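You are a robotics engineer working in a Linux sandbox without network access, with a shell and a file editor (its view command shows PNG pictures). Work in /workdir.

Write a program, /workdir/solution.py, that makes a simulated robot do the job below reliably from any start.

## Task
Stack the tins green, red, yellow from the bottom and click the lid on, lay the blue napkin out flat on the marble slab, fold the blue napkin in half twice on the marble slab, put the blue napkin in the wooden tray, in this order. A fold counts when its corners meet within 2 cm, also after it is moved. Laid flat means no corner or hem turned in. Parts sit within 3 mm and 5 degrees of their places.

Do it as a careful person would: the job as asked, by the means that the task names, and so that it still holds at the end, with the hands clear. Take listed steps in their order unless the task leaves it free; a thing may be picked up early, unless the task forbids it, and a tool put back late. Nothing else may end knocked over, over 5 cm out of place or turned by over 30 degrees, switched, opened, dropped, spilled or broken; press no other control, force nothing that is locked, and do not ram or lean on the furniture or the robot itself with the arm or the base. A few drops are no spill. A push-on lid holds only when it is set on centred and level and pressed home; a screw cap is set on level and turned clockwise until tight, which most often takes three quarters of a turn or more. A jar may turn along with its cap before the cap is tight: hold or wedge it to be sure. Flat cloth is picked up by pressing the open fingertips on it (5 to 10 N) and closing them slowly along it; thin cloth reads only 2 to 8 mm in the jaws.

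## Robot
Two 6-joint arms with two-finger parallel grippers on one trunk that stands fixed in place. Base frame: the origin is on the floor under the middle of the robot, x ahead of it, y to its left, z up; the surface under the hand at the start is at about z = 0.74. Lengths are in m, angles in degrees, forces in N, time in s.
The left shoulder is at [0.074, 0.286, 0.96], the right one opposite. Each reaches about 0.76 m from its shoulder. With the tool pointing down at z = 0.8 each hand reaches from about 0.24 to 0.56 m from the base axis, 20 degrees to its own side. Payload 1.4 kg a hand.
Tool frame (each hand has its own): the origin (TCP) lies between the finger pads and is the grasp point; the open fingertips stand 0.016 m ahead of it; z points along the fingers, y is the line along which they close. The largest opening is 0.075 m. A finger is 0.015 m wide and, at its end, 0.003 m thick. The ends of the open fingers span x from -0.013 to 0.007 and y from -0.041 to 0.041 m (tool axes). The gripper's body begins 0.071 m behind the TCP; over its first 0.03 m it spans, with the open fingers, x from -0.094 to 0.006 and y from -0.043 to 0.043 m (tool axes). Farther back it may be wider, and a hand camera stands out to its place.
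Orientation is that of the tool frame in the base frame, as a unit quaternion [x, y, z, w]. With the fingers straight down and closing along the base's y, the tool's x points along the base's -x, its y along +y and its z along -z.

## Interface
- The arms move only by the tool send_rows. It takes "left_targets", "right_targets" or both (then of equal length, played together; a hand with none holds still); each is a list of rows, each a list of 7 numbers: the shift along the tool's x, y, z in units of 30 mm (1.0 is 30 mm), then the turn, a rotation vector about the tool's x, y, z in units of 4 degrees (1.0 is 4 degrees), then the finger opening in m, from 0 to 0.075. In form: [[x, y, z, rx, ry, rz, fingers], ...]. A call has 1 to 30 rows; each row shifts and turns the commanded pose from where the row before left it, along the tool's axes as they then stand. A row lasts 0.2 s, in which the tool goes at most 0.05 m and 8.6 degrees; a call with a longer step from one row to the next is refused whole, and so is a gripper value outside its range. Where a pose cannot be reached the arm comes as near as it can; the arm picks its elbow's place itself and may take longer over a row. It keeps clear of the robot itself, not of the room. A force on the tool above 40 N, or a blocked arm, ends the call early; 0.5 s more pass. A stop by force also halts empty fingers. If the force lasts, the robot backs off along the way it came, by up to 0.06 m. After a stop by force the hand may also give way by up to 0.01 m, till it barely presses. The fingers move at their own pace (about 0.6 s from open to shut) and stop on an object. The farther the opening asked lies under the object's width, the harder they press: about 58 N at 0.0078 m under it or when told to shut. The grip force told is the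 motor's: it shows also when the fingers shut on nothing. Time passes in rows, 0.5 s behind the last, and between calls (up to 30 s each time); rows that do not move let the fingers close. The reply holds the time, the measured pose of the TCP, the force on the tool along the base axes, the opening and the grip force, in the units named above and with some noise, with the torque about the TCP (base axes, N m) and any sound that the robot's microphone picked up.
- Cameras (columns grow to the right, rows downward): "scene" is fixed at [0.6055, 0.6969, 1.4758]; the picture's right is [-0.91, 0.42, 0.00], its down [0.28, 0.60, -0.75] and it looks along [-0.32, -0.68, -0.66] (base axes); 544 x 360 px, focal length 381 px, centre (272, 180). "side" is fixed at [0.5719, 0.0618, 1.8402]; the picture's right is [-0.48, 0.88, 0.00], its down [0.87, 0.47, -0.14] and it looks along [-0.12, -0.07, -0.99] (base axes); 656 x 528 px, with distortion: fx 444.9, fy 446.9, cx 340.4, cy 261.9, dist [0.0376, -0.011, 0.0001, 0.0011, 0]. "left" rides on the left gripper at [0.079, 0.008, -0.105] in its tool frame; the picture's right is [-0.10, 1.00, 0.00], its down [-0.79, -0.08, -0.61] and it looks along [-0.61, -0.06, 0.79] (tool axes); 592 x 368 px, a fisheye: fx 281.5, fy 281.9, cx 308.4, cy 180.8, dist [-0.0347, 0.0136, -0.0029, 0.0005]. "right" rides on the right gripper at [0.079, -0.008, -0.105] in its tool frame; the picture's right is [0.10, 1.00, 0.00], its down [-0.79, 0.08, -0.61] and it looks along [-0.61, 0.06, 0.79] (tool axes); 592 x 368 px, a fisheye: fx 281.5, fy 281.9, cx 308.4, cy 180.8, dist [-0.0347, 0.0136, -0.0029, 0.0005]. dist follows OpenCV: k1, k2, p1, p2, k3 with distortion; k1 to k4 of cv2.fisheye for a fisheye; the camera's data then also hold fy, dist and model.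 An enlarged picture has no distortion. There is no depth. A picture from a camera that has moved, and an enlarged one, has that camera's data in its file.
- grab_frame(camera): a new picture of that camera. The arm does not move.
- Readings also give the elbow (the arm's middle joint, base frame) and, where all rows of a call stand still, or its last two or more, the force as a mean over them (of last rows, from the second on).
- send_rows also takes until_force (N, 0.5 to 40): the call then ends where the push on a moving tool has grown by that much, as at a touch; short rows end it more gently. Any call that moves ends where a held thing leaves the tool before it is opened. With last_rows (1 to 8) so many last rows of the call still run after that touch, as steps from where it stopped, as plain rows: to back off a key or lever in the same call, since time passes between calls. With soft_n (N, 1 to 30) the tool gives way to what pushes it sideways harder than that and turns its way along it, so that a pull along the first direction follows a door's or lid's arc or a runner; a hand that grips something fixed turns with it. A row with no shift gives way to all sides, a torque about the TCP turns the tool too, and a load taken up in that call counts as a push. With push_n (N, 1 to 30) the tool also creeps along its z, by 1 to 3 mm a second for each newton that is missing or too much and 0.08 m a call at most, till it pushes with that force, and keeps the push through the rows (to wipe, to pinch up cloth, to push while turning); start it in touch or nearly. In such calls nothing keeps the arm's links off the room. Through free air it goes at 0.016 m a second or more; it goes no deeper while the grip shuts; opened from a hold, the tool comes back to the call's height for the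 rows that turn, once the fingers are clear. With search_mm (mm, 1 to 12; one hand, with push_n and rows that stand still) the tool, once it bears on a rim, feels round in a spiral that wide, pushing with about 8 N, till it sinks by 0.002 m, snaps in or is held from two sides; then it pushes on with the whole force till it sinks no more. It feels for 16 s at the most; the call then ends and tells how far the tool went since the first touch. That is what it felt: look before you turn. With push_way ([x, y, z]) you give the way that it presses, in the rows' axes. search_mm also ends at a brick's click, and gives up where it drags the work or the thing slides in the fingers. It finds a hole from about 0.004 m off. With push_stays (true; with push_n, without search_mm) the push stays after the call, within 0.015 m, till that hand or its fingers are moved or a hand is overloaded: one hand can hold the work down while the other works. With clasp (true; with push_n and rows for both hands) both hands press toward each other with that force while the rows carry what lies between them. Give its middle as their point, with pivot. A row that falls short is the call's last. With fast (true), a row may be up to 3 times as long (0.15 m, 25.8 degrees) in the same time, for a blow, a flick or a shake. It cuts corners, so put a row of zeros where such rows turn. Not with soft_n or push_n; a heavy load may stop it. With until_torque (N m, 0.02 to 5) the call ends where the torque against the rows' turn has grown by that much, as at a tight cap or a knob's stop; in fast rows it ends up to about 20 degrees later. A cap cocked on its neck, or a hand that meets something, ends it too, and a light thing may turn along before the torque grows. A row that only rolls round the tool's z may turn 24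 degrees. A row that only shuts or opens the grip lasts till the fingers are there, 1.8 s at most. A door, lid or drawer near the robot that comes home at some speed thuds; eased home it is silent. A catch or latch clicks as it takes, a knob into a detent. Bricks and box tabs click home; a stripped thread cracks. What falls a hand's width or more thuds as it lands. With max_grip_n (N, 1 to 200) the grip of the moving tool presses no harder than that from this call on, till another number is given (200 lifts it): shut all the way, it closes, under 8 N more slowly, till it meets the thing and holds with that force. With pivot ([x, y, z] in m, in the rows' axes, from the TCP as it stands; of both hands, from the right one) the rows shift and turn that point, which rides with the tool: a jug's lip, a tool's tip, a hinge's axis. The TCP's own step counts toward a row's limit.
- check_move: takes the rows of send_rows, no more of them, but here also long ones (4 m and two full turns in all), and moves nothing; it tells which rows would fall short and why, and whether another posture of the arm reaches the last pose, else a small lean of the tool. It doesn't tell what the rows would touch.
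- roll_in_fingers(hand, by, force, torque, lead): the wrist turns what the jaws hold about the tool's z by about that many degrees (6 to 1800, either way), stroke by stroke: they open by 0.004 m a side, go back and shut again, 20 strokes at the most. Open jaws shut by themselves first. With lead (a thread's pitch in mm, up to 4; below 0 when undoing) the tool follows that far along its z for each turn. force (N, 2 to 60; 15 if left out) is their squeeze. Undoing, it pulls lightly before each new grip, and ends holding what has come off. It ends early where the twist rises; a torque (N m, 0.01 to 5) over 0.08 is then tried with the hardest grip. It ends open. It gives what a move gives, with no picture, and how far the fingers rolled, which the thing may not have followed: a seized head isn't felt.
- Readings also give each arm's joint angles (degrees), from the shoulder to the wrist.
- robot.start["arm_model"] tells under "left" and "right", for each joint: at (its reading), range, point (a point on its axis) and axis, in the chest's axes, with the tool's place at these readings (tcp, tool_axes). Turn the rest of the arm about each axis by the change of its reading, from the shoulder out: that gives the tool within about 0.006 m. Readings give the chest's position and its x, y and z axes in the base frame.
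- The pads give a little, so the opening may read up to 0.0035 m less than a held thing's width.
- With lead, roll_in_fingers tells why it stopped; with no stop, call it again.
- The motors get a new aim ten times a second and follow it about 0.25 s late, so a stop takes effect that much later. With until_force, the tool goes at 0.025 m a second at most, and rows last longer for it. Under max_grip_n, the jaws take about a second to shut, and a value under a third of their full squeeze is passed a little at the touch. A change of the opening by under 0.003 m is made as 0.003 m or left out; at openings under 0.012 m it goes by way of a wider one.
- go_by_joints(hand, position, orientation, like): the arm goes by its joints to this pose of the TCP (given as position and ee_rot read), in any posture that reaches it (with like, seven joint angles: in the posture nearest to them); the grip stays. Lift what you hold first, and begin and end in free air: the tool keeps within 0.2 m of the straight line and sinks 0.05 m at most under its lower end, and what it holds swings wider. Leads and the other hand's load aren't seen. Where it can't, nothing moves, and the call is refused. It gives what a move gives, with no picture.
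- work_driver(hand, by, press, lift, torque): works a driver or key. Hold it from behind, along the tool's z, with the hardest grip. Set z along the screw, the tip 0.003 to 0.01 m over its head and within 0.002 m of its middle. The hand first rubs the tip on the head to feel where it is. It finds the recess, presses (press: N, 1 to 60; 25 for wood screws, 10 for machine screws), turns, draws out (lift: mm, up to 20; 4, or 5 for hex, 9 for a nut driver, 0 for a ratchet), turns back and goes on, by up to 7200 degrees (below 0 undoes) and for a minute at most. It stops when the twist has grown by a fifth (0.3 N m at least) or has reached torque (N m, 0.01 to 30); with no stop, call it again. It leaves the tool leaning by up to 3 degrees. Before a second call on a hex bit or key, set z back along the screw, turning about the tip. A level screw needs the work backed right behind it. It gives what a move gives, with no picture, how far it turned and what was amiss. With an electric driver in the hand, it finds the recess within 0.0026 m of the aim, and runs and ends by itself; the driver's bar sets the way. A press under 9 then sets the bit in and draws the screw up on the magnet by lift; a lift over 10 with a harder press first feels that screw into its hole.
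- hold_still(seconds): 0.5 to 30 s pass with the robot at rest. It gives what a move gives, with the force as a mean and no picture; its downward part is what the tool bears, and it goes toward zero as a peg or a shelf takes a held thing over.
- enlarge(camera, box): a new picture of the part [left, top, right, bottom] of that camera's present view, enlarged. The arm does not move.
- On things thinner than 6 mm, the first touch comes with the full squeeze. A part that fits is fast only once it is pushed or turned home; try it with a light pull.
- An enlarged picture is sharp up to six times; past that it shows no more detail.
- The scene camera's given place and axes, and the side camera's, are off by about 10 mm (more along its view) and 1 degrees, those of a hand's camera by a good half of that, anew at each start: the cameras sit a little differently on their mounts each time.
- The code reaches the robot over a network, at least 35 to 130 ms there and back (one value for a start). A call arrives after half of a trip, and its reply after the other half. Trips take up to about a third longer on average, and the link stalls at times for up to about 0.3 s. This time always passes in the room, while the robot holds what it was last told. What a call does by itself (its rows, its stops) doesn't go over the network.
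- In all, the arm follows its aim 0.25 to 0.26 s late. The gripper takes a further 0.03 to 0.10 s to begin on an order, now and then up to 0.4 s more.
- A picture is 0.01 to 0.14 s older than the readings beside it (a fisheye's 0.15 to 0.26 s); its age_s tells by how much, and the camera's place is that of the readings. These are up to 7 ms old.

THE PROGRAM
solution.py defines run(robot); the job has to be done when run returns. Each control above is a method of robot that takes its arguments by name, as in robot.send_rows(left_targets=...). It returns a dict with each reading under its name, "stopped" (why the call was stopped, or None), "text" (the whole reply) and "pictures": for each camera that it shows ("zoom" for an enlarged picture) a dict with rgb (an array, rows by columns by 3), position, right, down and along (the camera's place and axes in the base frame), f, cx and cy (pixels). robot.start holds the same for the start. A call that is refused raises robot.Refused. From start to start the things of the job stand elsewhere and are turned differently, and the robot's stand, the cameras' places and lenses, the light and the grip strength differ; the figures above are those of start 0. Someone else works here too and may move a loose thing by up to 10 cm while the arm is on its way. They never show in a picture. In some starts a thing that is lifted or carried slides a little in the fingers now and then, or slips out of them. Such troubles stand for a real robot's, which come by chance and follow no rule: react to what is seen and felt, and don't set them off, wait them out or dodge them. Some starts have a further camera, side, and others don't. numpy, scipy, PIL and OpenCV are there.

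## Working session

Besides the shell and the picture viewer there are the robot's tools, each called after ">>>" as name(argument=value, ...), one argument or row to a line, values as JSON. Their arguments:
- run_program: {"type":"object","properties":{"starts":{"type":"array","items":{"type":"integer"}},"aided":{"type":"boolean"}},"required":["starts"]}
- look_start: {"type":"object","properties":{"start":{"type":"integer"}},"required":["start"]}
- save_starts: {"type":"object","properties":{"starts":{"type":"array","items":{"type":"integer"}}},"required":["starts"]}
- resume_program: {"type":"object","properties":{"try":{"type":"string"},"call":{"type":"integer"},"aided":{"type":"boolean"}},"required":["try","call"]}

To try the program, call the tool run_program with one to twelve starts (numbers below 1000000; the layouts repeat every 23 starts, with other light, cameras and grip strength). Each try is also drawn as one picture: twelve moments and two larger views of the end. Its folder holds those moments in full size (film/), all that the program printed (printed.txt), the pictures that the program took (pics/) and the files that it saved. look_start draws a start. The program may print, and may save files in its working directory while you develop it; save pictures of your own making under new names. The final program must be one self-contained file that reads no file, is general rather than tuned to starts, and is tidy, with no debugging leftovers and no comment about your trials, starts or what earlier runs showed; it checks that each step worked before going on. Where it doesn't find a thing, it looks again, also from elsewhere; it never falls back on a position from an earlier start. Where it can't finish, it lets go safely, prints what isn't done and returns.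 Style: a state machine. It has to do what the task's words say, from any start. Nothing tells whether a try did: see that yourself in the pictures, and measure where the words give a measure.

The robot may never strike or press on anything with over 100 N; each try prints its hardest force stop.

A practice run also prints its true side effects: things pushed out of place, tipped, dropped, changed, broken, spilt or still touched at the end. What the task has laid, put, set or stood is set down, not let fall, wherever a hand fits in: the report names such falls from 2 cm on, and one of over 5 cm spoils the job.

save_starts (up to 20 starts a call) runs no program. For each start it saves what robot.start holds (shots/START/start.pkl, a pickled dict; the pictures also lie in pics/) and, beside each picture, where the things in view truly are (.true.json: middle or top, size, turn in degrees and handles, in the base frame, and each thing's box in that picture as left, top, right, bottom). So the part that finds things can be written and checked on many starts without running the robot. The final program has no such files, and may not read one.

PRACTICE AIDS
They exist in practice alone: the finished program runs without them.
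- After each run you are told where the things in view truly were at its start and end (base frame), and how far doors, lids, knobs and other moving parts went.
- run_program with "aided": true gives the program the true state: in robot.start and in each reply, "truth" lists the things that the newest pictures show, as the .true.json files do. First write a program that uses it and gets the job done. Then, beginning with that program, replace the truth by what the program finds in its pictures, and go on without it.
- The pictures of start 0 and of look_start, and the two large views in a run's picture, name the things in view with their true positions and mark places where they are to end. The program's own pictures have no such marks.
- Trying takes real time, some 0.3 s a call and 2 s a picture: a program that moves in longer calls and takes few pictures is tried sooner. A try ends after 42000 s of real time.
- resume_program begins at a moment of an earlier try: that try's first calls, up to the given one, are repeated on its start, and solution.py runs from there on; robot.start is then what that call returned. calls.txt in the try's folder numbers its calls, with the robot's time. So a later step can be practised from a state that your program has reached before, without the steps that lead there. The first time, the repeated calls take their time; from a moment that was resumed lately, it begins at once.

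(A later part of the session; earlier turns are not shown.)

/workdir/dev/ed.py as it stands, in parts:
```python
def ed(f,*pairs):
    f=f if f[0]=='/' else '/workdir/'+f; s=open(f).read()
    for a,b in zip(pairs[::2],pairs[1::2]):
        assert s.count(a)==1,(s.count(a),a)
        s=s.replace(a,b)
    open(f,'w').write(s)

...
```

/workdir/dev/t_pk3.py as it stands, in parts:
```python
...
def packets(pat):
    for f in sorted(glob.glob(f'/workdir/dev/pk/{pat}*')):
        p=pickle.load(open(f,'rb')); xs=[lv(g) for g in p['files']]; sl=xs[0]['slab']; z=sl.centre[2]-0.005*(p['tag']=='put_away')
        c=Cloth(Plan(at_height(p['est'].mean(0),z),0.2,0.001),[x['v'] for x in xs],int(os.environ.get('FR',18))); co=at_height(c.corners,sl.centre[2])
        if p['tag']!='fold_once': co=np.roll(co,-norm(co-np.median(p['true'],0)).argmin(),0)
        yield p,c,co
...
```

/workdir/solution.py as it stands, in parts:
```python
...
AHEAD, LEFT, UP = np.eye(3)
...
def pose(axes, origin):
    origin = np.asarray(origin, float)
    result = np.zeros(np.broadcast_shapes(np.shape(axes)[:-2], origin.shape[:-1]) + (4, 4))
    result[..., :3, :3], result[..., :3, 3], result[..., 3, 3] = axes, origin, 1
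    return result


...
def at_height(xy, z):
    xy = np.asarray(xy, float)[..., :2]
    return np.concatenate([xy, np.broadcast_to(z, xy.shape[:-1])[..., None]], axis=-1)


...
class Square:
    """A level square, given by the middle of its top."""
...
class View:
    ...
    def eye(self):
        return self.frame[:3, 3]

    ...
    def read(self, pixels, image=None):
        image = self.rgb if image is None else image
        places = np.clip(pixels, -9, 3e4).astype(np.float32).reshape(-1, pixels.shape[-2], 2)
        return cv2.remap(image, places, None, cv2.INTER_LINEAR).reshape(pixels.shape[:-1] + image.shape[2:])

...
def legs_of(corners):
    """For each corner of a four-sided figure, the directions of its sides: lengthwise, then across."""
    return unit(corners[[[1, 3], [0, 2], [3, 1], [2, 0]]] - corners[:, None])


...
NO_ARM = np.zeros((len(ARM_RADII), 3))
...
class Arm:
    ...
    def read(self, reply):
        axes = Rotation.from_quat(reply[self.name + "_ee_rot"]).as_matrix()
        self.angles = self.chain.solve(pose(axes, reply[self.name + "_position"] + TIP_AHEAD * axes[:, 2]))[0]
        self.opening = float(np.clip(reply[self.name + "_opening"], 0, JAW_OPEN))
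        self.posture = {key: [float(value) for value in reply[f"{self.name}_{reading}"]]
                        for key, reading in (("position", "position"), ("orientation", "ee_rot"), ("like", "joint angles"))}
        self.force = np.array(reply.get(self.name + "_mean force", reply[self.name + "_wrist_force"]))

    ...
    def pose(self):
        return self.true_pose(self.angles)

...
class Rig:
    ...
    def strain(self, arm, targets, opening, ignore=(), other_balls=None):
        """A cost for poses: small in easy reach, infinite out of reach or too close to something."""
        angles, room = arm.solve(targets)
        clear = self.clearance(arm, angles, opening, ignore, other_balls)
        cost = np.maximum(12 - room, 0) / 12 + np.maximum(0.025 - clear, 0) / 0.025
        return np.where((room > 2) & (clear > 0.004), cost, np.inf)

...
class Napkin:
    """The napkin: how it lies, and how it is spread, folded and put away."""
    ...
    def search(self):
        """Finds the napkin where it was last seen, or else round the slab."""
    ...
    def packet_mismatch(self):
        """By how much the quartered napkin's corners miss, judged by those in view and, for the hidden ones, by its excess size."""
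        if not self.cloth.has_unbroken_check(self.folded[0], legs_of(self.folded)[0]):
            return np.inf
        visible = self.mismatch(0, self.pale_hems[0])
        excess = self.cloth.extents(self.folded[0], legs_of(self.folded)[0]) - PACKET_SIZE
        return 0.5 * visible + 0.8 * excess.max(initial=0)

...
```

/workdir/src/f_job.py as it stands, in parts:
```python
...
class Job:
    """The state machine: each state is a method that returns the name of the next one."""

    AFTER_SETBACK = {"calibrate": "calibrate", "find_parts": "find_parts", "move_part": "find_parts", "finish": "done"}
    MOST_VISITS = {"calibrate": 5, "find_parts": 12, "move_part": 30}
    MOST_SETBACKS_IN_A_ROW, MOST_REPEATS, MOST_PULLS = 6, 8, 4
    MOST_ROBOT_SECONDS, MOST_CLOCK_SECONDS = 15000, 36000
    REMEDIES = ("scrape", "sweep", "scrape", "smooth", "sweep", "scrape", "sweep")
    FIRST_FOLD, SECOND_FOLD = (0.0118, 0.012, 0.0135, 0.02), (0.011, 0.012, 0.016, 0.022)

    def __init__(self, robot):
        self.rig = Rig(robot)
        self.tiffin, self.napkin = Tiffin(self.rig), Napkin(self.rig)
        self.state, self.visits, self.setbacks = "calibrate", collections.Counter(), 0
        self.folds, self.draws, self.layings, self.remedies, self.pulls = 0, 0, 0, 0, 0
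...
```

```bash
cd /workdir; du -sh runs/236_start181 runs/236_start181/pics runs/237_start181; df -h /workdir | tail -1; free -g | head -2; cat src/e_cloth.py
```

```text
558M	runs/236_start181
56M	runs/237_start181
/dev/vda        252G   47G   35G  58% /
               total        used        free      shared  buff/cache   available
Mem:               3           0           3           0           0           3


# ---------------------------------------------------------------- handling cloth

@dataclass
class Bite:
    """A pinch at the cloth's edge: the point on the edge, the direction into the cloth, and how much that direction matters."""
    edge: np.ndarray
    inward: np.ndarray
    keenness: float = 3.0
    depth: float = 0.028
    dip: float = np.radians(2)
    later: callable = lambda poses, yaws: 0
    tilt: float = 0.0

    @classmethod
    def astride(cls, point, across, width, keenness=30.0):
        """A pinch with both fingertips on the cloth, which raises a ridge through a point."""
        return cls(point - (width / 2 - 0.01) * across, across, keenness, width - 0.01, 0.0)

    @property
    def width(self):
        return self.depth + 0.01

    @property
    def middle(self):
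        return self.edge + (self.depth - self.width / 2) * self.inward


def drape(start, end, curve=1.25):
    """Points from a high start to a low end along which hanging cloth is laid out without slack."""
    heights = np.linspace(1, 0, 7)[:, None]
    return end + level(start - end) * heights ** curve + (start - end) * UP * heights


def flap_pose(tip, onward, side, slant, angle):
    """The pose of a hand, its camera to one side, that took cloth at a slant to the onward direction and has turned it over by an angle."""
    upright = hand_pose(tip, bearing(onward) + side * np.pi / 2, np.clip(slant, -1, 1), bearing(onward) + np.pi / 2)
    return pose(turn((angle - np.pi / 2)[..., None] * np.cross(UP, onward)) @ upright[..., :3, :3], tip)


class ClothHands:
    """Pinching cloth up, carrying it and letting it go, with one hand or both."""

    def __init__(self, rig):
        self.rig = rig
        self.holders, self.misses = [], 0

    # ------------------------------------------------------------ planning

    def pinch_options(self, arm, bite, other_balls):
        """The cheapest hand poses for a bite, the outer fingertip a little the lower, and their costs."""
        rolls, tilts = np.radians(combinations(np.arange(-112.5, 113, 7.5), np.arange(-42, 46, 6)))
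        yaws = arm.outward(bite.middle) + rolls + wrap(bearing(bite.inward) - arm.outward(bite.middle), np.radians(7.5))
        fingertips = bite.middle + np.array([-1, 1])[:, None, None] * bite.width / 2 * heading(yaws + np.pi / 2)
        surfaces = self.rig.on_surface(np.concatenate([fingertips + offset for offset in ring(0, 0.012, 4)]))[..., 2]
        lowest_edge = np.clip(0.05 * tilts, -0.008, 0.006)[:, None] * AHEAD
        middles = at_height(fingertips.mean(0), surfaces.max(0) + bite.width / 2 * np.sin(bite.dip))
        poses = hand_pose(middles, yaws, tilts) @ pose(np.eye(3), -lowest_edge)
        poses[:, :3, :3] = turn(bite.dip * np.cross(bite.inward, UP)) @ poses[:, :3, :3]
        askew = wrap(yaws + np.pi / 2 - bearing(bite.inward), np.pi)
        costs = (sum(self.rig.strain(arm, shifted(poses, lift * UP), 0.04, other_balls=other_balls) for lift in (0, 0.035))
                 + bite.keenness * askew ** 2 + bite.later(poses, yaws) + (tilts - bite.tilt) ** 2 + 0.02 * rolls ** 2
                 + 200 * np.ptp(surfaces, axis=0))
        cheapest = np.argsort(costs)[:100]
        return poses[cheapest], costs[cheapest]

    def plan_pinches(self, bites):
        """A pose for each hand's bite, and their cost."""
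        other_balls = NO_ARM if len(bites) == 2 else None
        poses, costs = zip(*(self.pinch_options(arm, bite, other_balls) for arm, bite in bites.items()))
        total = costs[0]
        if len(bites) == 2:
            first, second = (arm.balls(arm.solve(options)[0], 0.04) for arm, options in zip(bites, poses))
            apart = arms_apart(first[:, None], second)
            total = costs[0][:, None] + costs[1] + np.where(apart > 0.012, np.maximum(1 - apart / 0.04, 0), np.inf)
        picks = np.unravel_index(total.argmin(), total.shape)
        return {arm: options[pick] for arm, options, pick in zip(bites, poses, picks)}, total.min()

    @staticmethod
    def overturn(arm, goal, twist):
        """The cost of pinching so that the wrist is overturned once it has made a twist on its way to a goal."""
        return lambda poses, yaws: 3 * np.maximum(np.abs(yaws + twist - arm.outward(goal)) - 1.85, 0) ** 2

    def stiff_carry(self, arm, way, turned):
        """The cost of pinching so that the hand, once turned, cannot keep its attitude along a way."""
        return lambda poses, yaws: 3 * np.minimum(self.rig.strain(arm, pose(turned @ poses[:, :3, :3], way[:, None]), 0.025, (), NO_ARM), 2).mean(0)

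    def nearest_route(self, arm, wishes, other_balls=None, rigour=5):
        """Hand poses at the wished places; where reach and room demand it they lean about the held edge, or else wring it."""
        steps = np.array([-75, -58, -42, -28, -16, -7, 0, 7, 16, 28, 42, 58, 75])
        rolls, slants, leans = np.radians(combinations(steps[1:-1], steps, np.arange(-78, 79, 13)))
        closing = wishes[:, None, :3, 1]
        turns = yawed(rolls) @ turn(leans[:, None] * unit(np.cross(UP, closing))) @ turn(slants[:, None] * closing)
        options = pose(turns @ wishes[:, None, :3, :3], wishes[:, None, :3, 3])
        late = 8 * np.linspace(0, 1, len(wishes))[:, None] ** 8
        costs = (0.5 + late) * leans ** 2 + (rigour + late) * (rolls ** 2 + slants ** 2) + 100 * (arm.chain.solve(options)[1] < 0)
        kept = np.arange(len(wishes))[:, None], np.argsort(costs)[:, :600]
        costs = costs[kept] + 3 * self.rig.strain(arm, options[kept], 0.025, other_balls=other_balls)
        return self.rig.cheapest_route(arm, options[kept], costs, arm.pose)

    def nearest_routes(self, wishes, rigour):
        """The same for all holding hands, which keep clear of each other."""
        plans = []
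        for order in itertools.permutations(wishes):
            routes, total, balls = {}, 0.0, None if len(wishes) == 1 else NO_ARM
            for arm in order:
                routes[arm], cost = self.nearest_route(arm, wishes[arm], balls, rigour)
                total, balls = total + cost, arm.balls(arm.solve(routes[arm])[0], 0.025)[:, None]
            plans.append((routes, total))
        routes, total = min(plans, key=lambda plan: plan[1])
        if np.isinf(total):
            raise Setback("no free way for the napkin")
        return routes

    def plan_carry(self, ways, twist, lean, rigour):
        """Routes through each hand's points; the hands turn by twist and end leaning into the last leg."""
        ways = {arm: np.array([arm.tip, *way]) for arm, way in ways.items()}
        legs = np.diff(list(ways.values()), axis=1)
        counts = np.ceil(norm(legs).max(0) / 0.044).astype(int)
        shares = np.linspace(0, 1, counts.sum() + 1)[1:]
        lean_axis = np.cross(UP, unit(level(legs[:, -1].sum(0))))
        turns = turn(lean * shares[:, None] ** 2 * lean_axis) @ yawed(twist * np.minimum(2 * shares, 1))
        wishes = {arm: pose(turns @ arm.pose[:3, :3],
                            np.concatenate([np.linspace(a, b, n + 1)[1:] for a, b, n in zip(way, way[1:], counts)]))
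                  for arm, way in ways.items()}
        return self.nearest_routes(wishes, rigour)

    # ------------------------------------------------------------ doing

    @staticmethod
    def holds_cloth(arm):
        return 0.0008 < arm.opening < 0.02

    def check_hold(self, arms):
        if not all(map(self.holds_cloth, arms)):
            raise Setback("the napkin slipped from the fingers")

    def touch(self, bites, force, misfit=lambda arm: np.zeros(3)):
        """Presses each hand's fingertips on the cloth at its bite, and again while misfit asks for a shift."""
        rig = self.rig
        for other in map(rig.other, reversed(bites)):
            if other not in self.holders:
                rig.rest(other)
        poses, cost = self.plan_pinches(bites)
        if np.isinf(cost):
            raise Setback("the napkin cannot be reached there")
        for arm, target in poses.items():
            rig.travel(arm, shifted(target, 0.035 * UP - 0.025 * target[:3, 2]), bites[arm].width)
        over = {arm: shifted(target, 0.007 * UP) for arm, target in poses.items()}
        rig.follow({arm: [shifted(target, 0.025 * UP), target] for arm, target in over.items()}, 0.015)
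        for leeway in (0.0016, 0.0016, 0.0021, 0.0026, np.inf):
            rig.settle(over, 0.0012, 3)
            rig.press(dict.fromkeys(over, -force * UP), 2, 0.006)
            shifts = {arm: misfit(arm) for arm in over}
            over = {arm: shifted(over[arm], shift) for arm, shift in shifts.items() if norm(shift) > leeway}
            if not over:
                break
            rig.follow({arm: [shifted(arm.pose, 0.012 * UP), target] for arm, target in over.items()}, 0.015)

    def pinch(self, bites, force=6):
        """Shuts the fingertips slowly along the cloth, the inner ones staying put; after a miss they press harder."""
        rig = self.rig
        self.touch(bites, force + 2 * (self.misses % 3))
        self.holders += bites
        rig.press({arm: 1.5 * bite.inward for arm, bite in bites.items()}, 1)
        shut = np.r_[np.linspace(0, 0.65, 7)[1:], 1]
        try:
            rig.send({arm: arm.shifted_aims(shut[:, None] * bite.width / 2 * bite.inward) for arm, bite in bites.items()},
                     {arm: (1 - shut) * bite.width for arm, bite in bites.items()})
        except Setback:
            rig.set_jaws(dict.fromkeys(bites, 0.0))
        self.misses = 0 if all(map(self.holds_cloth, bites)) else self.misses + 1
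        if self.misses:
            self.release(bites)
            raise Setback("the cloth did not come up between the fingers")

    def gather(self, bites, lift=0.0, thickest=0.0066):
        """Raises a ridge between the pressing fingertips and shuts them on it, lifted by so much; returns the bites that missed.

        A ridge that is too thick is spread again.
        """
        rig = self.rig
        pressed = {arm: arm.aim for arm in bites}

        def brush(arms, first, last):
            rig.send({arm: [pressed[arm]] * 4 for arm in arms}, {arm: np.linspace(first, last, 4) * bites[arm].width for arm in arms})

        self.holders += bites
        try:
            brush(bites, 0.825, 0.3)
        except Setback:
            brush(bites, 0.3, 0.3)
        if lift:
            rig.send({arm: [arm.solve(shifted(arm.pose, lift * UP))[0]] * 2 for arm in bites})
        rig.set_jaws(dict.fromkeys(bites, 0.0))
        missed = {arm: bite for arm, bite in bites.items() if not self.holds_cloth(arm) or arm.opening > thickest}
        if missed:
            self.holders = [arm for arm in self.holders if arm not in missed]
            rig.swing({arm: pressed[arm] for arm in missed}, 0.006)
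            brush(missed, 0.3, 1)
            self.withdraw(missed)
        return missed

    def pull_apart(self, spots, growth):
        """Presses both hands' shut fingertips on the cloth and draws them apart till their span has grown by so much."""
        rig = self.rig
        outward = {arm: unit(level(spot - spots[rig.other(arm)])) for arm, spot in spots.items()}
        self.touch({arm: Bite.astride(spot, outward[arm], 0.0, 0.3) for arm, spot in spots.items()}, 6)
        span = norm(rig.left.tip - rig.right.tip) + growth
        for friction, most in (0.01, 0.025), *[(0.002, 0.007)] * 3:
            lack = span - norm(rig.left.tip - rig.right.tip)
            if lack > 0.002:
                steps = np.linspace(0, min(lack / 2 + friction, most), 4)[1:, None]
                rig.send({arm: arm.shifted_aims(steps * outward[arm]) for arm in spots})
        rig.swing({arm: arm.solve(shifted(arm.pose, 0.002 * UP))[0] for arm in spots}, 0.015)
        self.withdraw(spots)

    def scoop(self, arm, corner, legs, goal):
        """Takes a corner that overhangs the slab by its faces, so that it can be turned over ahead onto a goal; returns the grip's slant."""
        rig, gape = self.rig, 0.03
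        depth = min(0.015, 0.72 * (rig.slab.beyond(corner) - 0.003))
        sides, slants = combinations([-1, 1], np.radians(np.arange(20, 71, 5)))
        pointings = bearing(legs[0]) + slants
        grips = hand_pose(corner + 0.0115 * legs.sum(0) + 0.005 * UP, pointings + sides * np.pi / 2, np.radians(62), pointings)
        unders = pose(grips[:, :3, :3], at_height(corner + depth * legs.sum(0), rig.table)) @ pose(np.eye(3), -gape / 2 * sides[:, None] * LEFT)
        readies = shifted(unders, 0.003 * UP - 0.035 * heading(pointings))
        ends = flap_pose(goal + 0.015 * UP, AHEAD, sides, slants, np.radians(np.arange(70, 121, 5))[:, None])
        rig.rest(rig.other(arm))
        costs = (rig.strain(arm, shifted(np.array([unders, readies]), 0.04 * UP), gape).sum(0)
                 - 0.3 * (arm.solve(ends)[1] > 4).sum(0) + 1.2 * np.abs(slants - 0.8))
        if np.isinf(costs.min()):
            raise Setback("the napkin's corner cannot be reached there")
        best = costs.argmin()
        ready, under, grip = readies[best], unders[best], grips[best]
        rig.travel(arm, shifted(ready, 0.05 * UP), gape)
        rig.follow({arm: [shifted(ready, 0.01 * UP), ready]}, 0.015)
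        rig.settle({arm: ready}, 0.0012, 3)
        rig.send({arm: arm.pushing(blend(shifted(ready, -0.004 * UP), under, np.linspace(0, 1, 13)), -2.5 * UP)})
        self.holders.append(arm)
        rig.send({arm: [arm.solve(grip)[0]] * 2}, {arm: gape * np.array([0.7, 0.45])})
        rig.settle({arm: grip}, 0.0012, 3)
        rig.set_jaws({arm: 0.0})
        if not 0.0014 < arm.opening < 0.0066:
            self.release([arm])
            raise Setback("the fingers did not catch both layers")
        return slants[best]

    def sweep(self, arm, spot, outward):
        """Pins the cloth at a spot with one fingertip while the other, a little higher, brushes outward over it."""
        bite = Bite(spot, -outward, 10.0, 0.004, np.radians(-2))
        openings = np.linspace(bite.width, JAW_OPEN, 10)[1:]
        self.touch({arm: bite}, 4)
        self.rig.send({arm: arm.shifted_aims(0.6 * (openings - bite.width)[:, None] * outward)}, {arm: openings})
        self.withdraw([arm])

    def carry(self, ways, twist=0.0, lean=0.0, pace=0.03, rigour=5):
        """Takes the holding hands through their points, pausing at the top."""
        routes = self.plan_carry(ways, twist, lean, rigour)
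        heights = np.mean(list(routes.values()), axis=0)[:, 2, 3]
        stops = sorted({0, 1 + heights.argmax(), len(heights)})
        for first, last in zip(stops, stops[1:]):
            self.rig.follow({arm: route[first:last] for arm, route in routes.items()}, pace)
            self.check_hold(ways)

    def turn_over(self, origins, slants, onward, pace, stations):
        """Takes an end, which each hand took at a slant to the onward direction, through stations: how far onward
        and up from each hand's origin, and by how many degrees it is turned over."""
        steps, angles = np.array(stations)[:, :2] @ [onward, UP], np.radians(stations)[:, 2]
        sides = {arm: -np.sign(arm.pose[:3, 1] @ yawed(slant) @ onward) for arm, slant in slants.items()}
        routes = self.nearest_routes({arm: flap_pose(origins[arm] + steps, onward, sides[arm], slants[arm], angles) for arm in sides}, 10)
        self.rig.follow(routes, pace)
        self.rig.settle({arm: route[-1] for arm, route in routes.items()}, 0.002, 2)
        self.check_hold(routes)

    def release(self, arms):
        """Opens the jaws and draws the fingers out backwards."""
        rig, arms = self.rig, list(arms)
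        self.holders = [arm for arm in self.holders if arm not in arms]
        rig.set_jaws(dict.fromkeys(arms, 0.025))
        self.withdraw(arms)

    def withdraw(self, arms):
        steps = np.array([[0, 0.002], [0.012, 0.002], [0.024, 0.002], [0.035, 0.004], [0.04, 0.015], [0.04, 0.035]])
        self.rig.follow({arm: self.nearest_route(arm, shifted(arm.pose, steps @ [-arm.pose[:3, 2], UP]))[0]
                         for arm in arms}, 0.014)

    def plan_slide(self, arm, start, goal, twist, facing, leads):
        """The cost of sliding cloth with an arm, that arm, and its hand's poses."""
        rig, best_lead = self.rig, leads[0]
        yaws, tilts, leads = combinations(facing + np.radians(np.arange(0, 360, 15)), np.radians(np.arange(-40, 41, 10)), leads)
        shares = np.linspace(0, 1, int(max(norm(goal - start) / 0.014, abs(twist) / 0.08)) + 4)[:, None]
        chords = shares * np.sinc(shares * twist / 2 / np.pi) / np.sinc(twist / 2 / np.pi)
        middles = start + chords[..., None] * (yawed((shares - 1) * twist / 2) @ (goal - start))
        tips = middles + leads[:, None] * heading(facing + shares * twist)
        floor = rig.on_surface(goal)[2]
        poses = hand_pose(at_height(tips, floor + 0.006), yaws + shares * twist, tilts)
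        stations = poses[np.linspace(0, len(poses) - 1, 5).astype(int)]
        costs = (sum(rig.strain(arm, shifted(stations, lift * UP), JAW_OPEN, (), NO_ARM).sum(0) for lift in (0, 0.035))
                 + 2 * wrap(yaws - facing, np.pi) ** 2 + tilts ** 2 + 30 * np.abs(leads - best_lead)
                 + 10 * (rig.on_surface(tips + ring(0, 0.015, 4)[:, None, None])[..., 2] != floor).any(1).mean(0))
        return costs.min(), arm, poses[:, costs.argmin()]

    def slide(self, start, goal, twist, facing, leads, force=10):
        """Moves flat cloth like a sheet, its middle from start to goal, under open fingertips that face a bearing.

        They press at one of the leads ahead of its middle, the first if they can.
        """
        rig = self.rig
        cost, arm, poses = min((self.plan_slide(arm, start, goal, twist, facing, leads) for arm in rig.arms), key=lambda plan: plan[0])
        if np.isinf(cost):
            raise Setback("the napkin cannot be slid there")
        rig.rest(rig.other(arm))
        rig.travel(arm, shifted(poses[0], 0.035 * UP))
        rig.go(arm, poses[0], 0.015)
        rig.settle({arm: poses[0]}, 0.0015, 2)
        rig.press({arm: -force * UP}, 3)
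        track, touched = arm.pushing(poses, -force * UP), arm.tip
        rig.send({arm: track[1:] - track[0] + arm.aim})
        lag = level(poses[-1, :3, 3] - poses[0, :3, 3] + touched - arm.tip)
        rig.swing({arm: arm.aim + arm.pushing(shifted(poses[-1], lag), -force * UP) - track[-1]}, 0.012)
        rig.swing({arm: arm.solve(shifted(arm.pose, 0.002 * UP))[0]}, 0.015)
        rig.go(arm, shifted(poses[-1], 0.035 * UP), 0.015)
```

```bash
cd /workdir/dev; cat > /tmp/e.py <<'E'
from ed import ed
ed('src/e_cloth.py',
'''        return lambda poses, yaws: 3 * np.minimum(self.rig.strain(arm, pose(turned @ poses[:, :3, :3], way[:, None]), 0.025, (), NO_ARM), 2).mean(0)
''','''        def cost(poses, _yaws):
            carried = pose(turned @ poses[:, :3, :3], way[:, None])
            return 3 * np.minimum(self.rig.strain(arm, carried, 0.025, (), NO_ARM), 2).mean(0)

        return cost
''',
'''"""Takes a corner that overhangs the slab by its faces, so that it can be turned over ahead onto a goal; returns the grip's slant."""''',
'''"""Takes a corner that overhangs the slab by its faces, ready to turn it over onto a goal; returns the grip's slant."""''',
'''        unders = pose(grips[:, :3, :3], at_height(corner + depth * legs.sum(0), rig.table)) @ pose(np.eye(3), -gape / 2 * sides[:, None] * LEFT)
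''','''        lower_fingers = pose(grips[:, :3, :3], at_height(corner + depth * legs.sum(0), rig.table))
        unders = lower_fingers @ pose(np.eye(3), -gape / 2 * sides[:, None] * LEFT)
''')
ed('src/f_job.py','15000, 36000','15000, 18000')
E
PYTHONPATH=. python /tmp/e.py; cd ..; mkdir -p bak/238; cp src/*.py bak/238/; cat src/*.py > solution.py; cp solution.py bak/238/solution_final.txt
python - <<'E'
import dis,builtins,types,re,ast,solution
src=open('solution.py').read()
def walk(c):
    yield c
    for k in c.co_consts:
        if isinstance(k,types.CodeType): yield from walk(k)
used={i.argval for c in walk(compile(src,'s','exec')) for i in dis.get_instructions(c) if i.opname=='LOAD_GLOBAL'}
print('undefined',[n for n in used if not hasattr(solution,n) and not hasattr(builtins,n)])
t=ast.parse(src)
names=[n.name for n in ast.walk(t) if isinstance(n,(ast.FunctionDef,ast.ClassDef))]+[n for n in vars(solution) if not n.startswith('__')]
print('unused',sorted({n for n in names if len(re.findall(r'\b'+n+r'\b',src))<2}))
print([l for l in src.splitlines() if re.search(r'truth|open\(|pickle|print\(',l)])
print(len(src.splitlines()),max(map(len,src.splitlines())))
E
cd dev; cat > /tmp/t.py <<'E'
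import sys; sys.path.insert(0,'/workdir/dev')
from t_pk3 import *
for p,c,co in list(packets('put_away'))[-4:]:
    n=Napkin.__new__(Napkin); n.cloth=c; n.pale_hems=p['pale']; n.spine=legs_of(co)[0,1]; n.look_closer=lambda *a:None
    class R: slab=Square(co.mean(0),0,0.37); nearer=staticmethod(lambda p:None)
    n.rig=R; print(p['d'][-12:],n.packet_mismatch())
E
python /tmp/t.py; grep -n "^[A-Z][A-Za-z]*\.[A-Za-z_]* *=" hooks.py jobhooks.py clothhooks.py ../exp/loop.py ../exp/common.py | cut -c1-150; cat ../exp/loop.py
```

```text
undefined []
unused []
['        print(f"Setback in {self.state}: {setback}")', '            print("The job is done.")', '        print("Not done: " + "; ".join(self.left_to_do()) + ".")']
2477 140
236_start163 0.00899501790073275
236_start174 0.008207205636429947
236_start177 0.003990275490595263
236_start192 0.007976128048143903
jobhooks.py:9:Job.report=lambda j,e:log('SETBACK',j.state,repr(e),[f.name for f in traceback.extract_tb(e.__traceback__) if f.name!='g'][1:])
clothhooks.py:37:ClothHands.pinch=_pn
clothhooks.py:42:ClothHands.gather=_gn
clothhooks.py:51:Rig.follow=_fo
clothhooks.py:52:Cloth.__getstate__=lambda c:{**c.__dict__,'views':[]}
clothhooks.py:53:Plan.__getstate__=lambda p:{**p.__dict__,'points':p.points.astype(np.float32)}
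clothhooks.py:72:Job.step=_st
../exp/loop.py:1:Job.FIRST_FOLD=(0.0125,)*4; Job.SECOND_FOLD=(0.016,)*4; LIMIT=1e9; SOFT,HARD=3500,4600
../exp/loop.py:18:Napkin.put_away=put_away
../exp/common.py:34:ClothHands.release=_rel2
../exp/common.py:59:Napkin.fold_once=_fold1
Job.FIRST_FOLD=(0.0125,)*4; Job.SECOND_FOLD=(0.016,)*4; LIMIT=1e9; SOFT,HARD=3500,4600
def main(job):
    el=lambda:time.time()-SPY.t0; errors=0
    while job.state!='done' and el()<HARD+500*(job.folds>0) and errors<5 and job.visits['find_parts']<10:
        s=job.state; job.visits[s]+=1
        try:
            job.step()
            if s in('fold_once','fold_twice','line_up','put_away') and job.state!='find_napkin':
                fixed('scene',job.napkin.cloth.centre,0.14 if s in('fold_once','slide_out') else 0.1,s); spread4(s)
            if job.state=='finish' and el()<SOFT:
                log('AGAIN'); job.folds=0; job.state=job.next_for_napkin()
        except Exception: log(traceback.format_exc()); errors+=1; job.state='find_napkin'
_put=Napkin.put_away
def put_away(n):
    relc(n.rig,'before')
    try: return _put(n)
    finally: relc(n.rig,'after')
Napkin.put_away=put_away

def _un(n,r,legs):
    c=truec(n.rig)-at_height(n.rig.right.tip,n.rig.slab.centre[2]); o=LASTN['o4']; log('NOTE uncovered',mm(r),'U' if n.rig.right.pose[2,0]>0 else 'S','tip',mm(n.rig.right.tip-LASTN['low']),'low',mm(c[o[:2]]),'top',mm(c[o[2:]]))
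_wrap(Napkin,'uncovered',_un)
_wrap(Cloth,'extents',lambda c,r,*a:log('NOTE extents',mm(r)))
```

>>> run_program(
  starts=[200,202,204,206,208,210,212,214,216,218,220,222],
  aided=false,
)

```text
start 200: the program ran to its end; ended at 1404 s after 1397 calls; force stops 0; side effects: none; picture: runs/238_start200/film.png
truly, at the start (base frame, m): green tiffin tin middle [0.371, 0.25, 0.763], turned -7.0 degrees; red tiffin tin middle [0.416, -0.266, 0.763], turned -91.0 degrees; yellow tiffin tin middle [0.41, 0.374, 0.763], turned -74.0 degrees; tiffin lid middle [0.402, -0.387, 0.754], turned -3.0 degrees; blue napkin middle [0.613, -0.363, 0.764], its own corners [[0.617, -0.33, 0.741], [0.698, -0.381, 0.742], [0.666, -0.309, 0.741], [0.546, -0.318, 0.741]], 14% lying open; marble slab top [0.51, -0.01, 0.75], turned -90.0 degrees; lunch tray top [0.589, 0.312, 0.745], turned -90.0 degrees; wooden tray middle [0.589, 0.312, 0.751], turned -90.0 degrees
truly, at the end (base frame, m): green tiffin tin middle [0.346, 0.257, 0.763], turned 9.0 degrees; red tiffin tin middle [0.346, 0.258, 0.803], turned 135.0 degrees; yellow tiffin tin middle [0.347, 0.258, 0.843], turned -72.0 degrees; tiffin lid middle [0.402, -0.387, 0.754], turned -3.0 degrees; blue napkin middle [0.613, -0.363, 0.764], its own corners [[0.617, -0.33, 0.741], [0.698, -0.381, 0.742], [0.666, -0.309, 0.741], [0.546, -0.318, 0.741]], 14% lying open; marble slab top [0.51, -0.01, 0.75], turned -90.0 degrees; lunch tray top [0.589, 0.312, 0.745], turned -90.0 degrees
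Not done: click the lid on; lay the napkin flat and fold it; fold the napkin a second time; put the napkin in the tray.

start 202: the program ran to its end; ended at 8437 s after 5034 calls; force stops 0; side effects: none; picture: runs/238_start202/film.png
truly, at the start (base frame, m): green tiffin tin middle [0.232, 0.295, 0.763], turned -96.0 degrees; red tiffin tin middle [0.221, -0.193, 0.763], turned -179.0 degrees; yellow tiffin tin middle [0.234, 0.445, 0.763], turned -97.0 degrees; tiffin lid middle [0.317, -0.34, 0.754], turned 124.0 degrees; blue napkin middle [0.504, -0.268, 0.762], its own corners [[0.514, -0.252, 0.741], [0.584, -0.333, 0.741], [0.559, -0.217, 0.741], [0.412, -0.189, 0.759]], 18% lying open; marble slab top [0.36, 0.04, 0.75], turned -90.0 degrees; lunch tray top [0.44, 0.366, 0.745], turned -91.0 degrees; wooden tray middle [0.44, 0.366, 0.751], turned -91.0 degrees
truly, at the end (base frame, m): green tiffin tin middle [0.231, 0.299, 0.763], turned -94.0 degrees; red tiffin tin middle [0.231, 0.299, 0.803], turned -162.0 degrees; yellow tiffin tin middle [0.232, 0.299, 0.843], turned -109.0 degrees; tiffin lid middle [0.232, 0.299, 0.874], turned -140.0 degrees; blue napkin middle [0.353, -0.188, 0.756], its own corners [[0.318, -0.021, 0.751], [0.343, -0.17, 0.741], [0.314, -0.378, 0.756], [0.263, -0.123, 0.758]], 32% lying open; marble slab top [0.36, 0.04, 0.75], turned -90.0 degrees; lunch tray top [0.44, 0.366, 0.745], turned -91.0 degrees; wooden tray middle [0.44, 0.366, 0.751], turned -91.0 degrees
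Setback in draw_out: the top layer did not come up
Setback in draw_out: the cloth did not come up between the fingers
Setback in fold_once: stopped in row 4 (left hand): the held thing left the tool; the commanded pose is now the measured one
Setback in sweep: stopped in row 7 (right hand): the arm was blocked (arm near the robot's body); the commanded pose is now the measured one
Not done: lay the napkin flat and fold it; fold the napkin a second time; put the napkin in the tray.

start 204: the program ran to its end; ended at 978 s after 704 calls; force stops 0; side effects: none; picture: runs/238_start204/film.png
truly, at the start (base frame, m): green tiffin tin middle [0.391, 0.264, 0.763], turned -160.0 degrees; red tiffin tin middle [0.431, -0.243, 0.763], turned 177.0 degrees; yellow tiffin tin middle [0.388, 0.417, 0.763], turned 16.0 degrees; tiffin lid middle [0.453, -0.358, 0.754], turned 98.0 degrees; blue napkin middle [0.627, -0.312, 0.761], its own corners [[0.616, -0.297, 0.741], [0.724, -0.296, 0.741], [0.639, -0.253, 0.741], [0.496, -0.283, 0.744]], 19% lying open; marble slab top [0.51, -0.01, 0.75], turned -90.0 degrees; lunch tray top [0.577, 0.303, 0.745], turned -88.0 degrees; wooden tray middle [0.577, 0.303, 0.751], turned -88.0 degrees
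truly, at the end (base frame, m): green tiffin tin middle [0.393, 0.266, 0.763], turned -160.0 degrees; red tiffin tin middle [0.393, 0.266, 0.803], turned -46.0 degrees; yellow tiffin tin middle [0.394, 0.266, 0.843], turned 16.0 degrees; tiffin lid middle [0.394, 0.266, 0.874], turned -139.0 degrees; blue napkin middle [0.568, 0.296, 0.749], its own corners [[0.512, 0.201, 0.749], [0.515, 0.2, 0.746], [0.516, 0.216, 0.755], [0.52, 0.202, 0.749]], 25% lying open; marble slab top [0.51, -0.01, 0.75], turned -90.0 degrees; lunch tray top [0.577, 0.303, 0.745], turned -88.0 degrees
The job is done.

start 206: the program ran to its end; ended at 1898 s after 1205 calls; force stops 0; side effects: none; picture: runs/238_start206/film.png
truly, at the start (base frame, m): green tiffin tin middle [0.282, 0.256, 0.763], turned 173.0 degrees; red tiffin tin middle [0.278, -0.239, 0.763], turned 174.0 degrees; yellow tiffin tin middle [0.29, 0.404, 0.763], turned 142.0 degrees; tiffin lid middle [0.338, -0.395, 0.754], turned 30.0 degrees; blue napkin middle [0.512, -0.352, 0.763], its own corners [[0.514, -0.321, 0.741], [0.61, -0.371, 0.741], [0.546, -0.313, 0.771], [0.438, -0.337, 0.74]], 18% lying open; marble slab top [0.41, -0.01, 0.75], turned -90.0 degrees; lunch tray top [0.48, 0.302, 0.745], turned -90.0 degrees; wooden tray middle [0.48, 0.302, 0.751], turned -90.0 degrees
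truly, at the end (base frame, m): green tiffin tin middle [0.282, 0.255, 0.763], turned 174.0 degrees; red tiffin tin middle [0.283, 0.256, 0.803], turned 175.0 degrees; yellow tiffin tin middle [0.284, 0.257, 0.843], turned 140.0 degrees; tiffin lid middle [0.284, 0.257, 0.874], turned 174.0 degrees; blue napkin middle [0.473, 0.312, 0.75], its own corners [[0.406, 0.233, 0.746], [0.403, 0.239, 0.751], [0.407, 0.23, 0.748], [0.405, 0.236, 0.747]], 24% lying open; marble slab top [0.41, -0.01, 0.75], turned -90.0 degrees; lunch tray top [0.48, 0.302, 0.745], turned -90.0 degrees; wooden tray middle [0.48, 0.302, 0.751], turned -90.0 degrees
Setback in fold_once: stopped in row 4 (right hand): the held thing left the tool; the commanded pose is now the measured one
The job is done.

start 208: the program ran to its end; ended at 1470 s after 1062 calls; force stops 0; side effects: none; picture: runs/238_start208/film.png
truly, at the start (base frame, m): green tiffin tin middle [0.3, 0.24, 0.763], turned -172.0 degrees; red tiffin tin middle [0.258, -0.249, 0.763], turned -91.0 degrees; yellow tiffin tin middle [0.304, 0.374, 0.763], turned -49.0 degrees; tiffin lid middle [0.275, -0.375, 0.754], turned -51.0 degrees; blue napkin middle [0.548, -0.281, 0.763], its own corners [[0.548, -0.266, 0.741], [0.613, -0.341, 0.743], [0.574, -0.261, 0.79], [0.461, -0.209, 0.741]], 17% lying open; marble slab top [0.41, -0.01, 0.75], turned -90.0 degrees; lunch tray top [0.501, 0.319, 0.745], turned -91.0 degrees; wooden tray middle [0.501, 0.319, 0.751], turned -91.0 degrees
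truly, at the end (base frame, m): green tiffin tin middle [0.3, 0.24, 0.763], turned -172.0 degrees; red tiffin tin middle [0.301, 0.241, 0.803], turned -98.0 degrees; yellow tiffin tin middle [0.301, 0.241, 0.843], turned -51.0 degrees; tiffin lid middle [0.301, 0.241, 0.874], turned 96.0 degrees; blue napkin middle [0.495, 0.308, 0.749], its own corners [[0.431, 0.235, 0.751], [0.433, 0.228, 0.751], [0.428, 0.224, 0.747], [0.427, 0.222, 0.746]], 25% lying open; marble slab top [0.41, -0.01, 0.75], turned -90.0 degrees; lunch tray top [0.501, 0.319, 0.745], turned -91.0 degrees; wooden tray middle [0.501, 0.319, 0.751], turned -91.0 degrees
Setback in move_part: stopped in row 11 (right hand): the held thing left the tool; the commanded pose is now the measured one
Setback in sweep: stopped in row 9 (right hand): the arm was blocked (arm near the robot's body); the commanded pose is now the measured one
The job is done.

start 210: the program ran to its end; ended at 5180 s after 3067 calls; force stops 1, the hardest at 45 N; side effects: none; picture: runs/238_start210/film.png
truly, at the start (base frame, m): green tiffin tin middle [0.268, 0.246, 0.763], turned 179.0 degrees; red tiffin tin middle [0.286, -0.251, 0.763], turned -85.0 degrees; yellow tiffin tin middle [0.268, 0.382, 0.763], turned 123.0 degrees; tiffin lid middle [0.315, -0.394, 0.754], turned 178.0 degrees; blue napkin middle [0.486, -0.386, 0.766], its own corners [[0.471, -0.356, 0.741], [0.581, -0.354, 0.741], [0.487, -0.323, 0.741], [0.366, -0.42, 0.741]], 17% lying open; marble slab top [0.41, -0.01, 0.75], turned -90.0 degrees; lunch tray top [0.461, 0.31, 0.745], turned -87.0 degrees; wooden tray middle [0.461, 0.31, 0.751], turned -87.0 degrees
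truly, at the end (base frame, m): green tiffin tin middle [0.268, 0.245, 0.763], turned 179.0 degrees; red tiffin tin middle [0.269, 0.245, 0.803], turned -107.0 degrees; yellow tiffin tin middle [0.269, 0.246, 0.843], turned 126.0 degrees; tiffin lid middle [0.269, 0.246, 0.874], turned -96.0 degrees; blue napkin middle [0.456, 0.314, 0.749], its own corners [[0.391, 0.242, 0.762], [0.387, 0.239, 0.746], [0.39, 0.236, 0.746], [0.387, 0.244, 0.755]], 24% lying open; marble slab top [0.41, -0.01, 0.75], turned -90.0 degrees; lunch tray top [0.461, 0.31, 0.745], turned -87.0 degrees; wooden tray middle [0.461, 0.31, 0.751], turned -87.0 degrees
Setback in fold_twice: stopped in row 7 (left hand): the held thing left the tool; the commanded pose is now the measured one
Setback in fold_twice: the fingers did not catch both layers
Setback in draw_out: stopped in row 1 (right hand): the force on the tool passed its limit at 45 N (the readings are from after the stop); the commanded pose is now the measured one
The job is done.

start 212: the program ran to its end; ended at 8640 s after 5261 calls; force stops 0; side effects: none; picture: runs/238_start212/film.png
truly, at the start (base frame, m): green tiffin tin middle [0.27, 0.437, 0.763], turned 123.0 degrees; red tiffin tin middle [0.344, -0.074, 0.763], turned -98.0 degrees; yellow tiffin tin middle [0.278, 0.566, 0.763], turned -89.0 degrees; tiffin lid middle [0.375, -0.193, 0.754], turned -13.0 degrees; blue napkin middle [0.513, -0.114, 0.762], its own corners [[0.524, -0.086, 0.741], [0.611, -0.138, 0.744], [0.543, -0.067, 0.755], [0.422, -0.077, 0.741]], 18% lying open; marble slab top [0.41, 0.19, 0.75], turned -90.0 degrees; lunch tray top [0.51, 0.513, 0.745], turned -84.0 degrees; wooden tray middle [0.51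, 0.513, 0.751], turned -84.0 degrees
truly, at the end (base frame, m): green tiffin tin middle [0.259, 0.459, 0.763], turned 126.0 degrees; red tiffin tin middle [0.258, 0.46, 0.803], turned -17.0 degrees; yellow tiffin tin middle [0.259, 0.46, 0.843], turned -88.0 degrees; tiffin lid middle [0.259, 0.46, 0.874], turned 127.0 degrees; blue napkin middle [0.386, 0.191, 0.752], its own corners [[0.187, 0.241, 0.727], [0.352, -0.002, 0.741], [0.595, 0.154, 0.76], [0.422, 0.391, 0.763]], 93% lying open; marble slab top [0.41, 0.19, 0.75], turned -90.0 degrees; lunch tray top [0.51, 0.513, 0.745], turned -84.0 degrees; wooden tray middle [0.51, 0.513, 0.751], turned -84.0 degrees
Setback in draw_out: the napkin is not in sight
Setback in draw_out: the napkin is not in sight
Setback in fold_twice: the fingers did not catch both layers
Setback in fold_twice: the fingers did not catch both layers
Setback in fold_twice: the fingers did not catch both layers
Setback in fold_twice: the fingers did not catch both layers
Setback in fold_twice: the fingers did not catch both layers
Setback in fold_twice: the fingers did not catch both layers
Setback in fold_twice: the fingers did not catch both layers
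Setback in fold_twice: the fingers did not catch both layers
Setback in lay_flat: the cloth did not come up between the fingers
Not done: lay the napkin flat and fold it; fold the napkin a second time; put the napkin in the tray.

start 214: the program ran to its end; ended at 7586 s after 4485 calls; force stops 1, the hardest at 50 N; side effects: none; picture: runs/238_start214/film.png
truly, at the start (base frame, m): green tiffin tin middle [0.336, 0.523, 0.763], turned 39.0 degrees; red tiffin tin middle [0.386, 0.044, 0.763], turned -122.0 degrees; yellow tiffin tin middle [0.346, 0.654, 0.763], turned -77.0 degrees; tiffin lid middle [0.442, -0.085, 0.754], turned 172.0 degrees; blue napkin middle [0.638, 0.003, 0.763], its own corners [[0.634, 0.024, 0.741], [0.712, -0.054, 0.741], [0.673, 0.046, 0.741], [0.528, 0.056, 0.742]], 17% lying open; marble slab top [0.46, 0.29, 0.75], turned -90.0 degrees; lunch tray top [0.53, 0.602, 0.745], turned -90.0 degrees
truly, at the end (base frame, m): green tiffin tin middle [0.334, 0.519, 0.763], turned 41.0 degrees; red tiffin tin middle [0.335, 0.519, 0.803], turned -46.0 degrees; yellow tiffin tin middle [0.335, 0.519, 0.843], turned -77.0 degrees; tiffin lid middle [0.335, 0.519, 0.874], turned -116.0 degrees; blue napkin middle [0.448, 0.298, 0.754], its own corners [[0.587, 0.443, 0.755], [0.595, 0.186, 0.764], [0.303, 0.154, 0.758], [0.344, 0.422, 0.76]], 78% lying open; marble slab top [0.46, 0.29, 0.75], turned -90.0 degrees; lunch tray top [0.53, 0.602, 0.745], turned -90.0 degrees; wooden tray middle [0.53, 0.602, 0.751], turned -90.0 degrees
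Setback in draw_out: the napkin is not in sight
Setback in lay_flat: the napkin cannot be reached there
Setback in lay_flat: the napkin cannot be reached there
Setback in fold_once: the right arm cannot follow its way
Setback in draw_out: stopped in row 1 (right hand): the force on the tool passed its limit at 50 N (the readings are from after the stop); the commanded pose is now the measured one
Setback in draw_out: the napkin is not in sight
Setback in lay_flat: the cloth did not come up between the fingers
Setback in draw_out: the napkin cannot be reached there
Not done: lay the napkin flat and fold it; fold the napkin a second time; put the napkin in the tray.

start 216: the program ran to its end; ended at 7148 s after 4504 calls; force stops 0; side effects: none; picture: runs/238_start216/film.png
truly, at the start (base frame, m): green tiffin tin middle [0.247, 0.169, 0.763], turned -90.0 degrees; red tiffin tin middle [0.252, -0.31, 0.763], turned -76.0 degrees; yellow tiffin tin middle [0.269, 0.29, 0.763], turned 128.0 degrees; tiffin lid middle [0.21, -0.449, 0.754], turned -61.0 degrees; blue napkin middle [0.487, -0.407, 0.765], its own corners [[0.482, -0.379, 0.741], [0.581, -0.429, 0.741], [0.509, -0.363, 0.752], [0.408, -0.371, 0.741]], 16% lying open; marble slab top [0.36, -0.06, 0.75], turned -90.0 degrees; lunch tray top [0.497, 0.27, 0.745], turned -90.0 degrees; wooden tray middle [0.497, 0.27, 0.751], turned -90.0 degrees
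truly, at the end (base frame, m): green tiffin tin middle [0.246, 0.185, 0.763], turned -91.0 degrees; red tiffin tin middle [0.246, 0.185, 0.803], turned 5.0 degrees; yellow tiffin tin middle [0.246, 0.186, 0.843], turned 128.0 degrees; tiffin lid middle [0.246, 0.186, 0.874], turned 9.0 degrees; blue napkin middle [0.498, 0.277, 0.75], its own corners [[0.433, 0.191, 0.754], [0.438, 0.216, 0.748], [0.431, 0.207, 0.76], [0.432, 0.195, 0.752]], 25% lying open; marble slab top [0.36, -0.06, 0.75], turned -90.0 degrees; lunch tray top [0.497, 0.27, 0.745], turned -90.0 degrees; wooden tray middle [0.497, 0.27, 0.751], turned -90.0 degrees
Setback in lay_flat: the napkin cannot be reached there
Setback in draw_out: the cloth did not come up between the fingers
Setback in draw_out: the cloth did not come up between the fingers
Setback in put_away: the cloth did not come up between the fingers
Setback in put_away: the cloth did not come up between the fingers
The job is done.

start 218: the program ran to its end; ended at 6292 s after 3592 calls; force stops 0; side effects: none; picture: runs/238_start218/film.png
truly, at the start (base frame, m): green tiffin tin middle [0.204, 0.473, 0.763], turned -143.0 degrees; red tiffin tin middle [0.229, 0.002, 0.763], turned -90.0 degrees; yellow tiffin tin middle [0.226, 0.633, 0.763], turned -52.0 degrees; tiffin lid middle [0.257, -0.121, 0.754], turned 158.0 degrees; blue napkin middle [0.496, -0.026, 0.765], its own corners [[0.506, 0.001, 0.741], [0.571, -0.073, 0.741], [0.549, 0.01, 0.747], [0.41, -0.006, 0.741]], 17% lying open; marble slab top [0.36, 0.24, 0.75], turned -90.0 degrees; lunch tray top [0.44, 0.571, 0.745], turned -89.0 degrees; wooden tray middle [0.44, 0.571, 0.751], turned -89.0 degrees
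truly, at the end (base frame, m): green tiffin tin middle [0.187, 0.488, 0.763], turned -143.0 degrees; red tiffin tin middle [0.187, 0.489, 0.803], turned -17.0 degrees; yellow tiffin tin middle [0.187, 0.489, 0.843], turned -51.0 degrees; tiffin lid middle [0.187, 0.489, 0.874], turned -58.0 degrees; blue napkin middle [0.447, 0.562, 0.749], its own corners [[0.391, 0.469, 0.752], [0.395, 0.471, 0.749], [0.392, 0.481, 0.747], [0.409, 0.47, 0.751]], 26% lying open; marble slab top [0.36, 0.24, 0.75], turned -90.0 degrees; lunch tray top [0.44, 0.571, 0.745], turned -89.0 degrees; wooden tray middle [0.44, 0.571, 0.751], turned -89.0 degrees
Setback in move_part: the lid part does not sit in the hand
Setback in draw_out: the napkin is not in sight
Setback in draw_out: the napkin is not in sight
Setback in draw_out: the napkin is not in sight
Setback in lay_flat: the napkin slipped from the fingers
The job is done.

start 220: the program ran to its end; ended at 1166 s after 803 calls; force stops 0; side effects: none; picture: runs/238_start220/film.png
truly, at the start (base frame, m): green tiffin tin middle [0.344, 0.324, 0.763], turned 1.0 degrees; red tiffin tin middle [0.42, -0.194, 0.763], turned -97.0 degrees; yellow tiffin tin middle [0.334, 0.442, 0.763], turned 91.0 degrees; tiffin lid middle [0.413, -0.317, 0.754], turned -72.0 degrees; blue napkin middle [0.613, -0.252, 0.764], its own corners [[0.629, -0.228, 0.741], [0.708, -0.301, 0.741], [0.673, -0.215, 0.741], [0.505, -0.163, 0.741]], 18% lying open; marble slab top [0.46, 0.04, 0.75], turned -90.0 degrees; lunch tray top [0.536, 0.367, 0.745], turned -86.0 degrees; wooden tray middle [0.536, 0.367, 0.751], turned -86.0 degrees
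truly, at the end (base frame, m): green tiffin tin middle [0.346, 0.326, 0.763], turned 0.0 degrees; red tiffin tin middle [0.347, 0.326, 0.803], turned 13.0 degrees; yellow tiffin tin middle [0.347, 0.326, 0.843], turned 90.0 degrees; tiffin lid middle [0.347, 0.326, 0.874], turned 71.0 degrees; blue napkin middle [0.55, 0.373, 0.75], its own corners [[0.485, 0.287, 0.749], [0.609, 0.381, 0.749], [0.481, 0.283, 0.748], [0.482, 0.281, 0.746]], 25% lying open; marble slab top [0.46, 0.04, 0.75], turned -90.0 degrees; lunch tray top [0.536, 0.369, 0.745], turned -87.0 degrees; wooden tray middle [0.536, 0.369, 0.751], turned -87.0 degrees
Setback in put_away: the cloth did not come up between the fingers
The job is done.

start 222: the program ran to its end; ended at 1804 s after 1164 calls; force stops 0; side effects: none; picture: runs/238_start222/film.png
truly, at the start (base frame, m): green tiffin tin middle [0.295, 0.54, 0.763], turned -90.0 degrees; red tiffin tin middle [0.307, 0.056, 0.763], turned -113.0 degrees; yellow tiffin tin middle [0.277, 0.66, 0.763], turned 119.0 degrees; tiffin lid middle [0.272, -0.083, 0.754], turned 131.0 degrees; blue napkin middle [0.556, 0.024, 0.76], its own corners [[0.559, 0.053, 0.741], [0.631, -0.002, 0.742], [0.59, 0.06, 0.778], [0.464, 0.024, 0.741]], 21% lying open; marble slab top [0.41, 0.29, 0.75], turned -90.0 degrees; lunch tray top [0.469, 0.599, 0.745], turned -89.0 degrees; wooden tray middle [0.469, 0.599, 0.751], turned -89.0 degrees
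truly, at the end (base frame, m): green tiffin tin middle [0.295, 0.54, 0.763], turned -90.0 degrees; red tiffin tin middle [0.295, 0.541, 0.803], turned -43.0 degrees; yellow tiffin tin middle [0.295, 0.542, 0.843], turned 121.0 degrees; tiffin lid middle [0.295, 0.542, 0.874], turned -148.0 degrees; blue napkin middle [0.472, 0.607, 0.75], its own corners [[0.39, 0.543, 0.751], [0.396, 0.536, 0.746], [0.394, 0.536, 0.746], [0.393, 0.538, 0.747]], 24% lying open; marble slab top [0.41, 0.29, 0.75], turned -90.0 degrees; lunch tray top [0.469, 0.599, 0.745], turned -89.0 degrees; wooden tray middle [0.469, 0.599, 0.751], turned -89.0 degrees
Setback in smooth: the napkin cannot be reached there
Setback in draw_out: the napkin is not in sight
The job is done.
```

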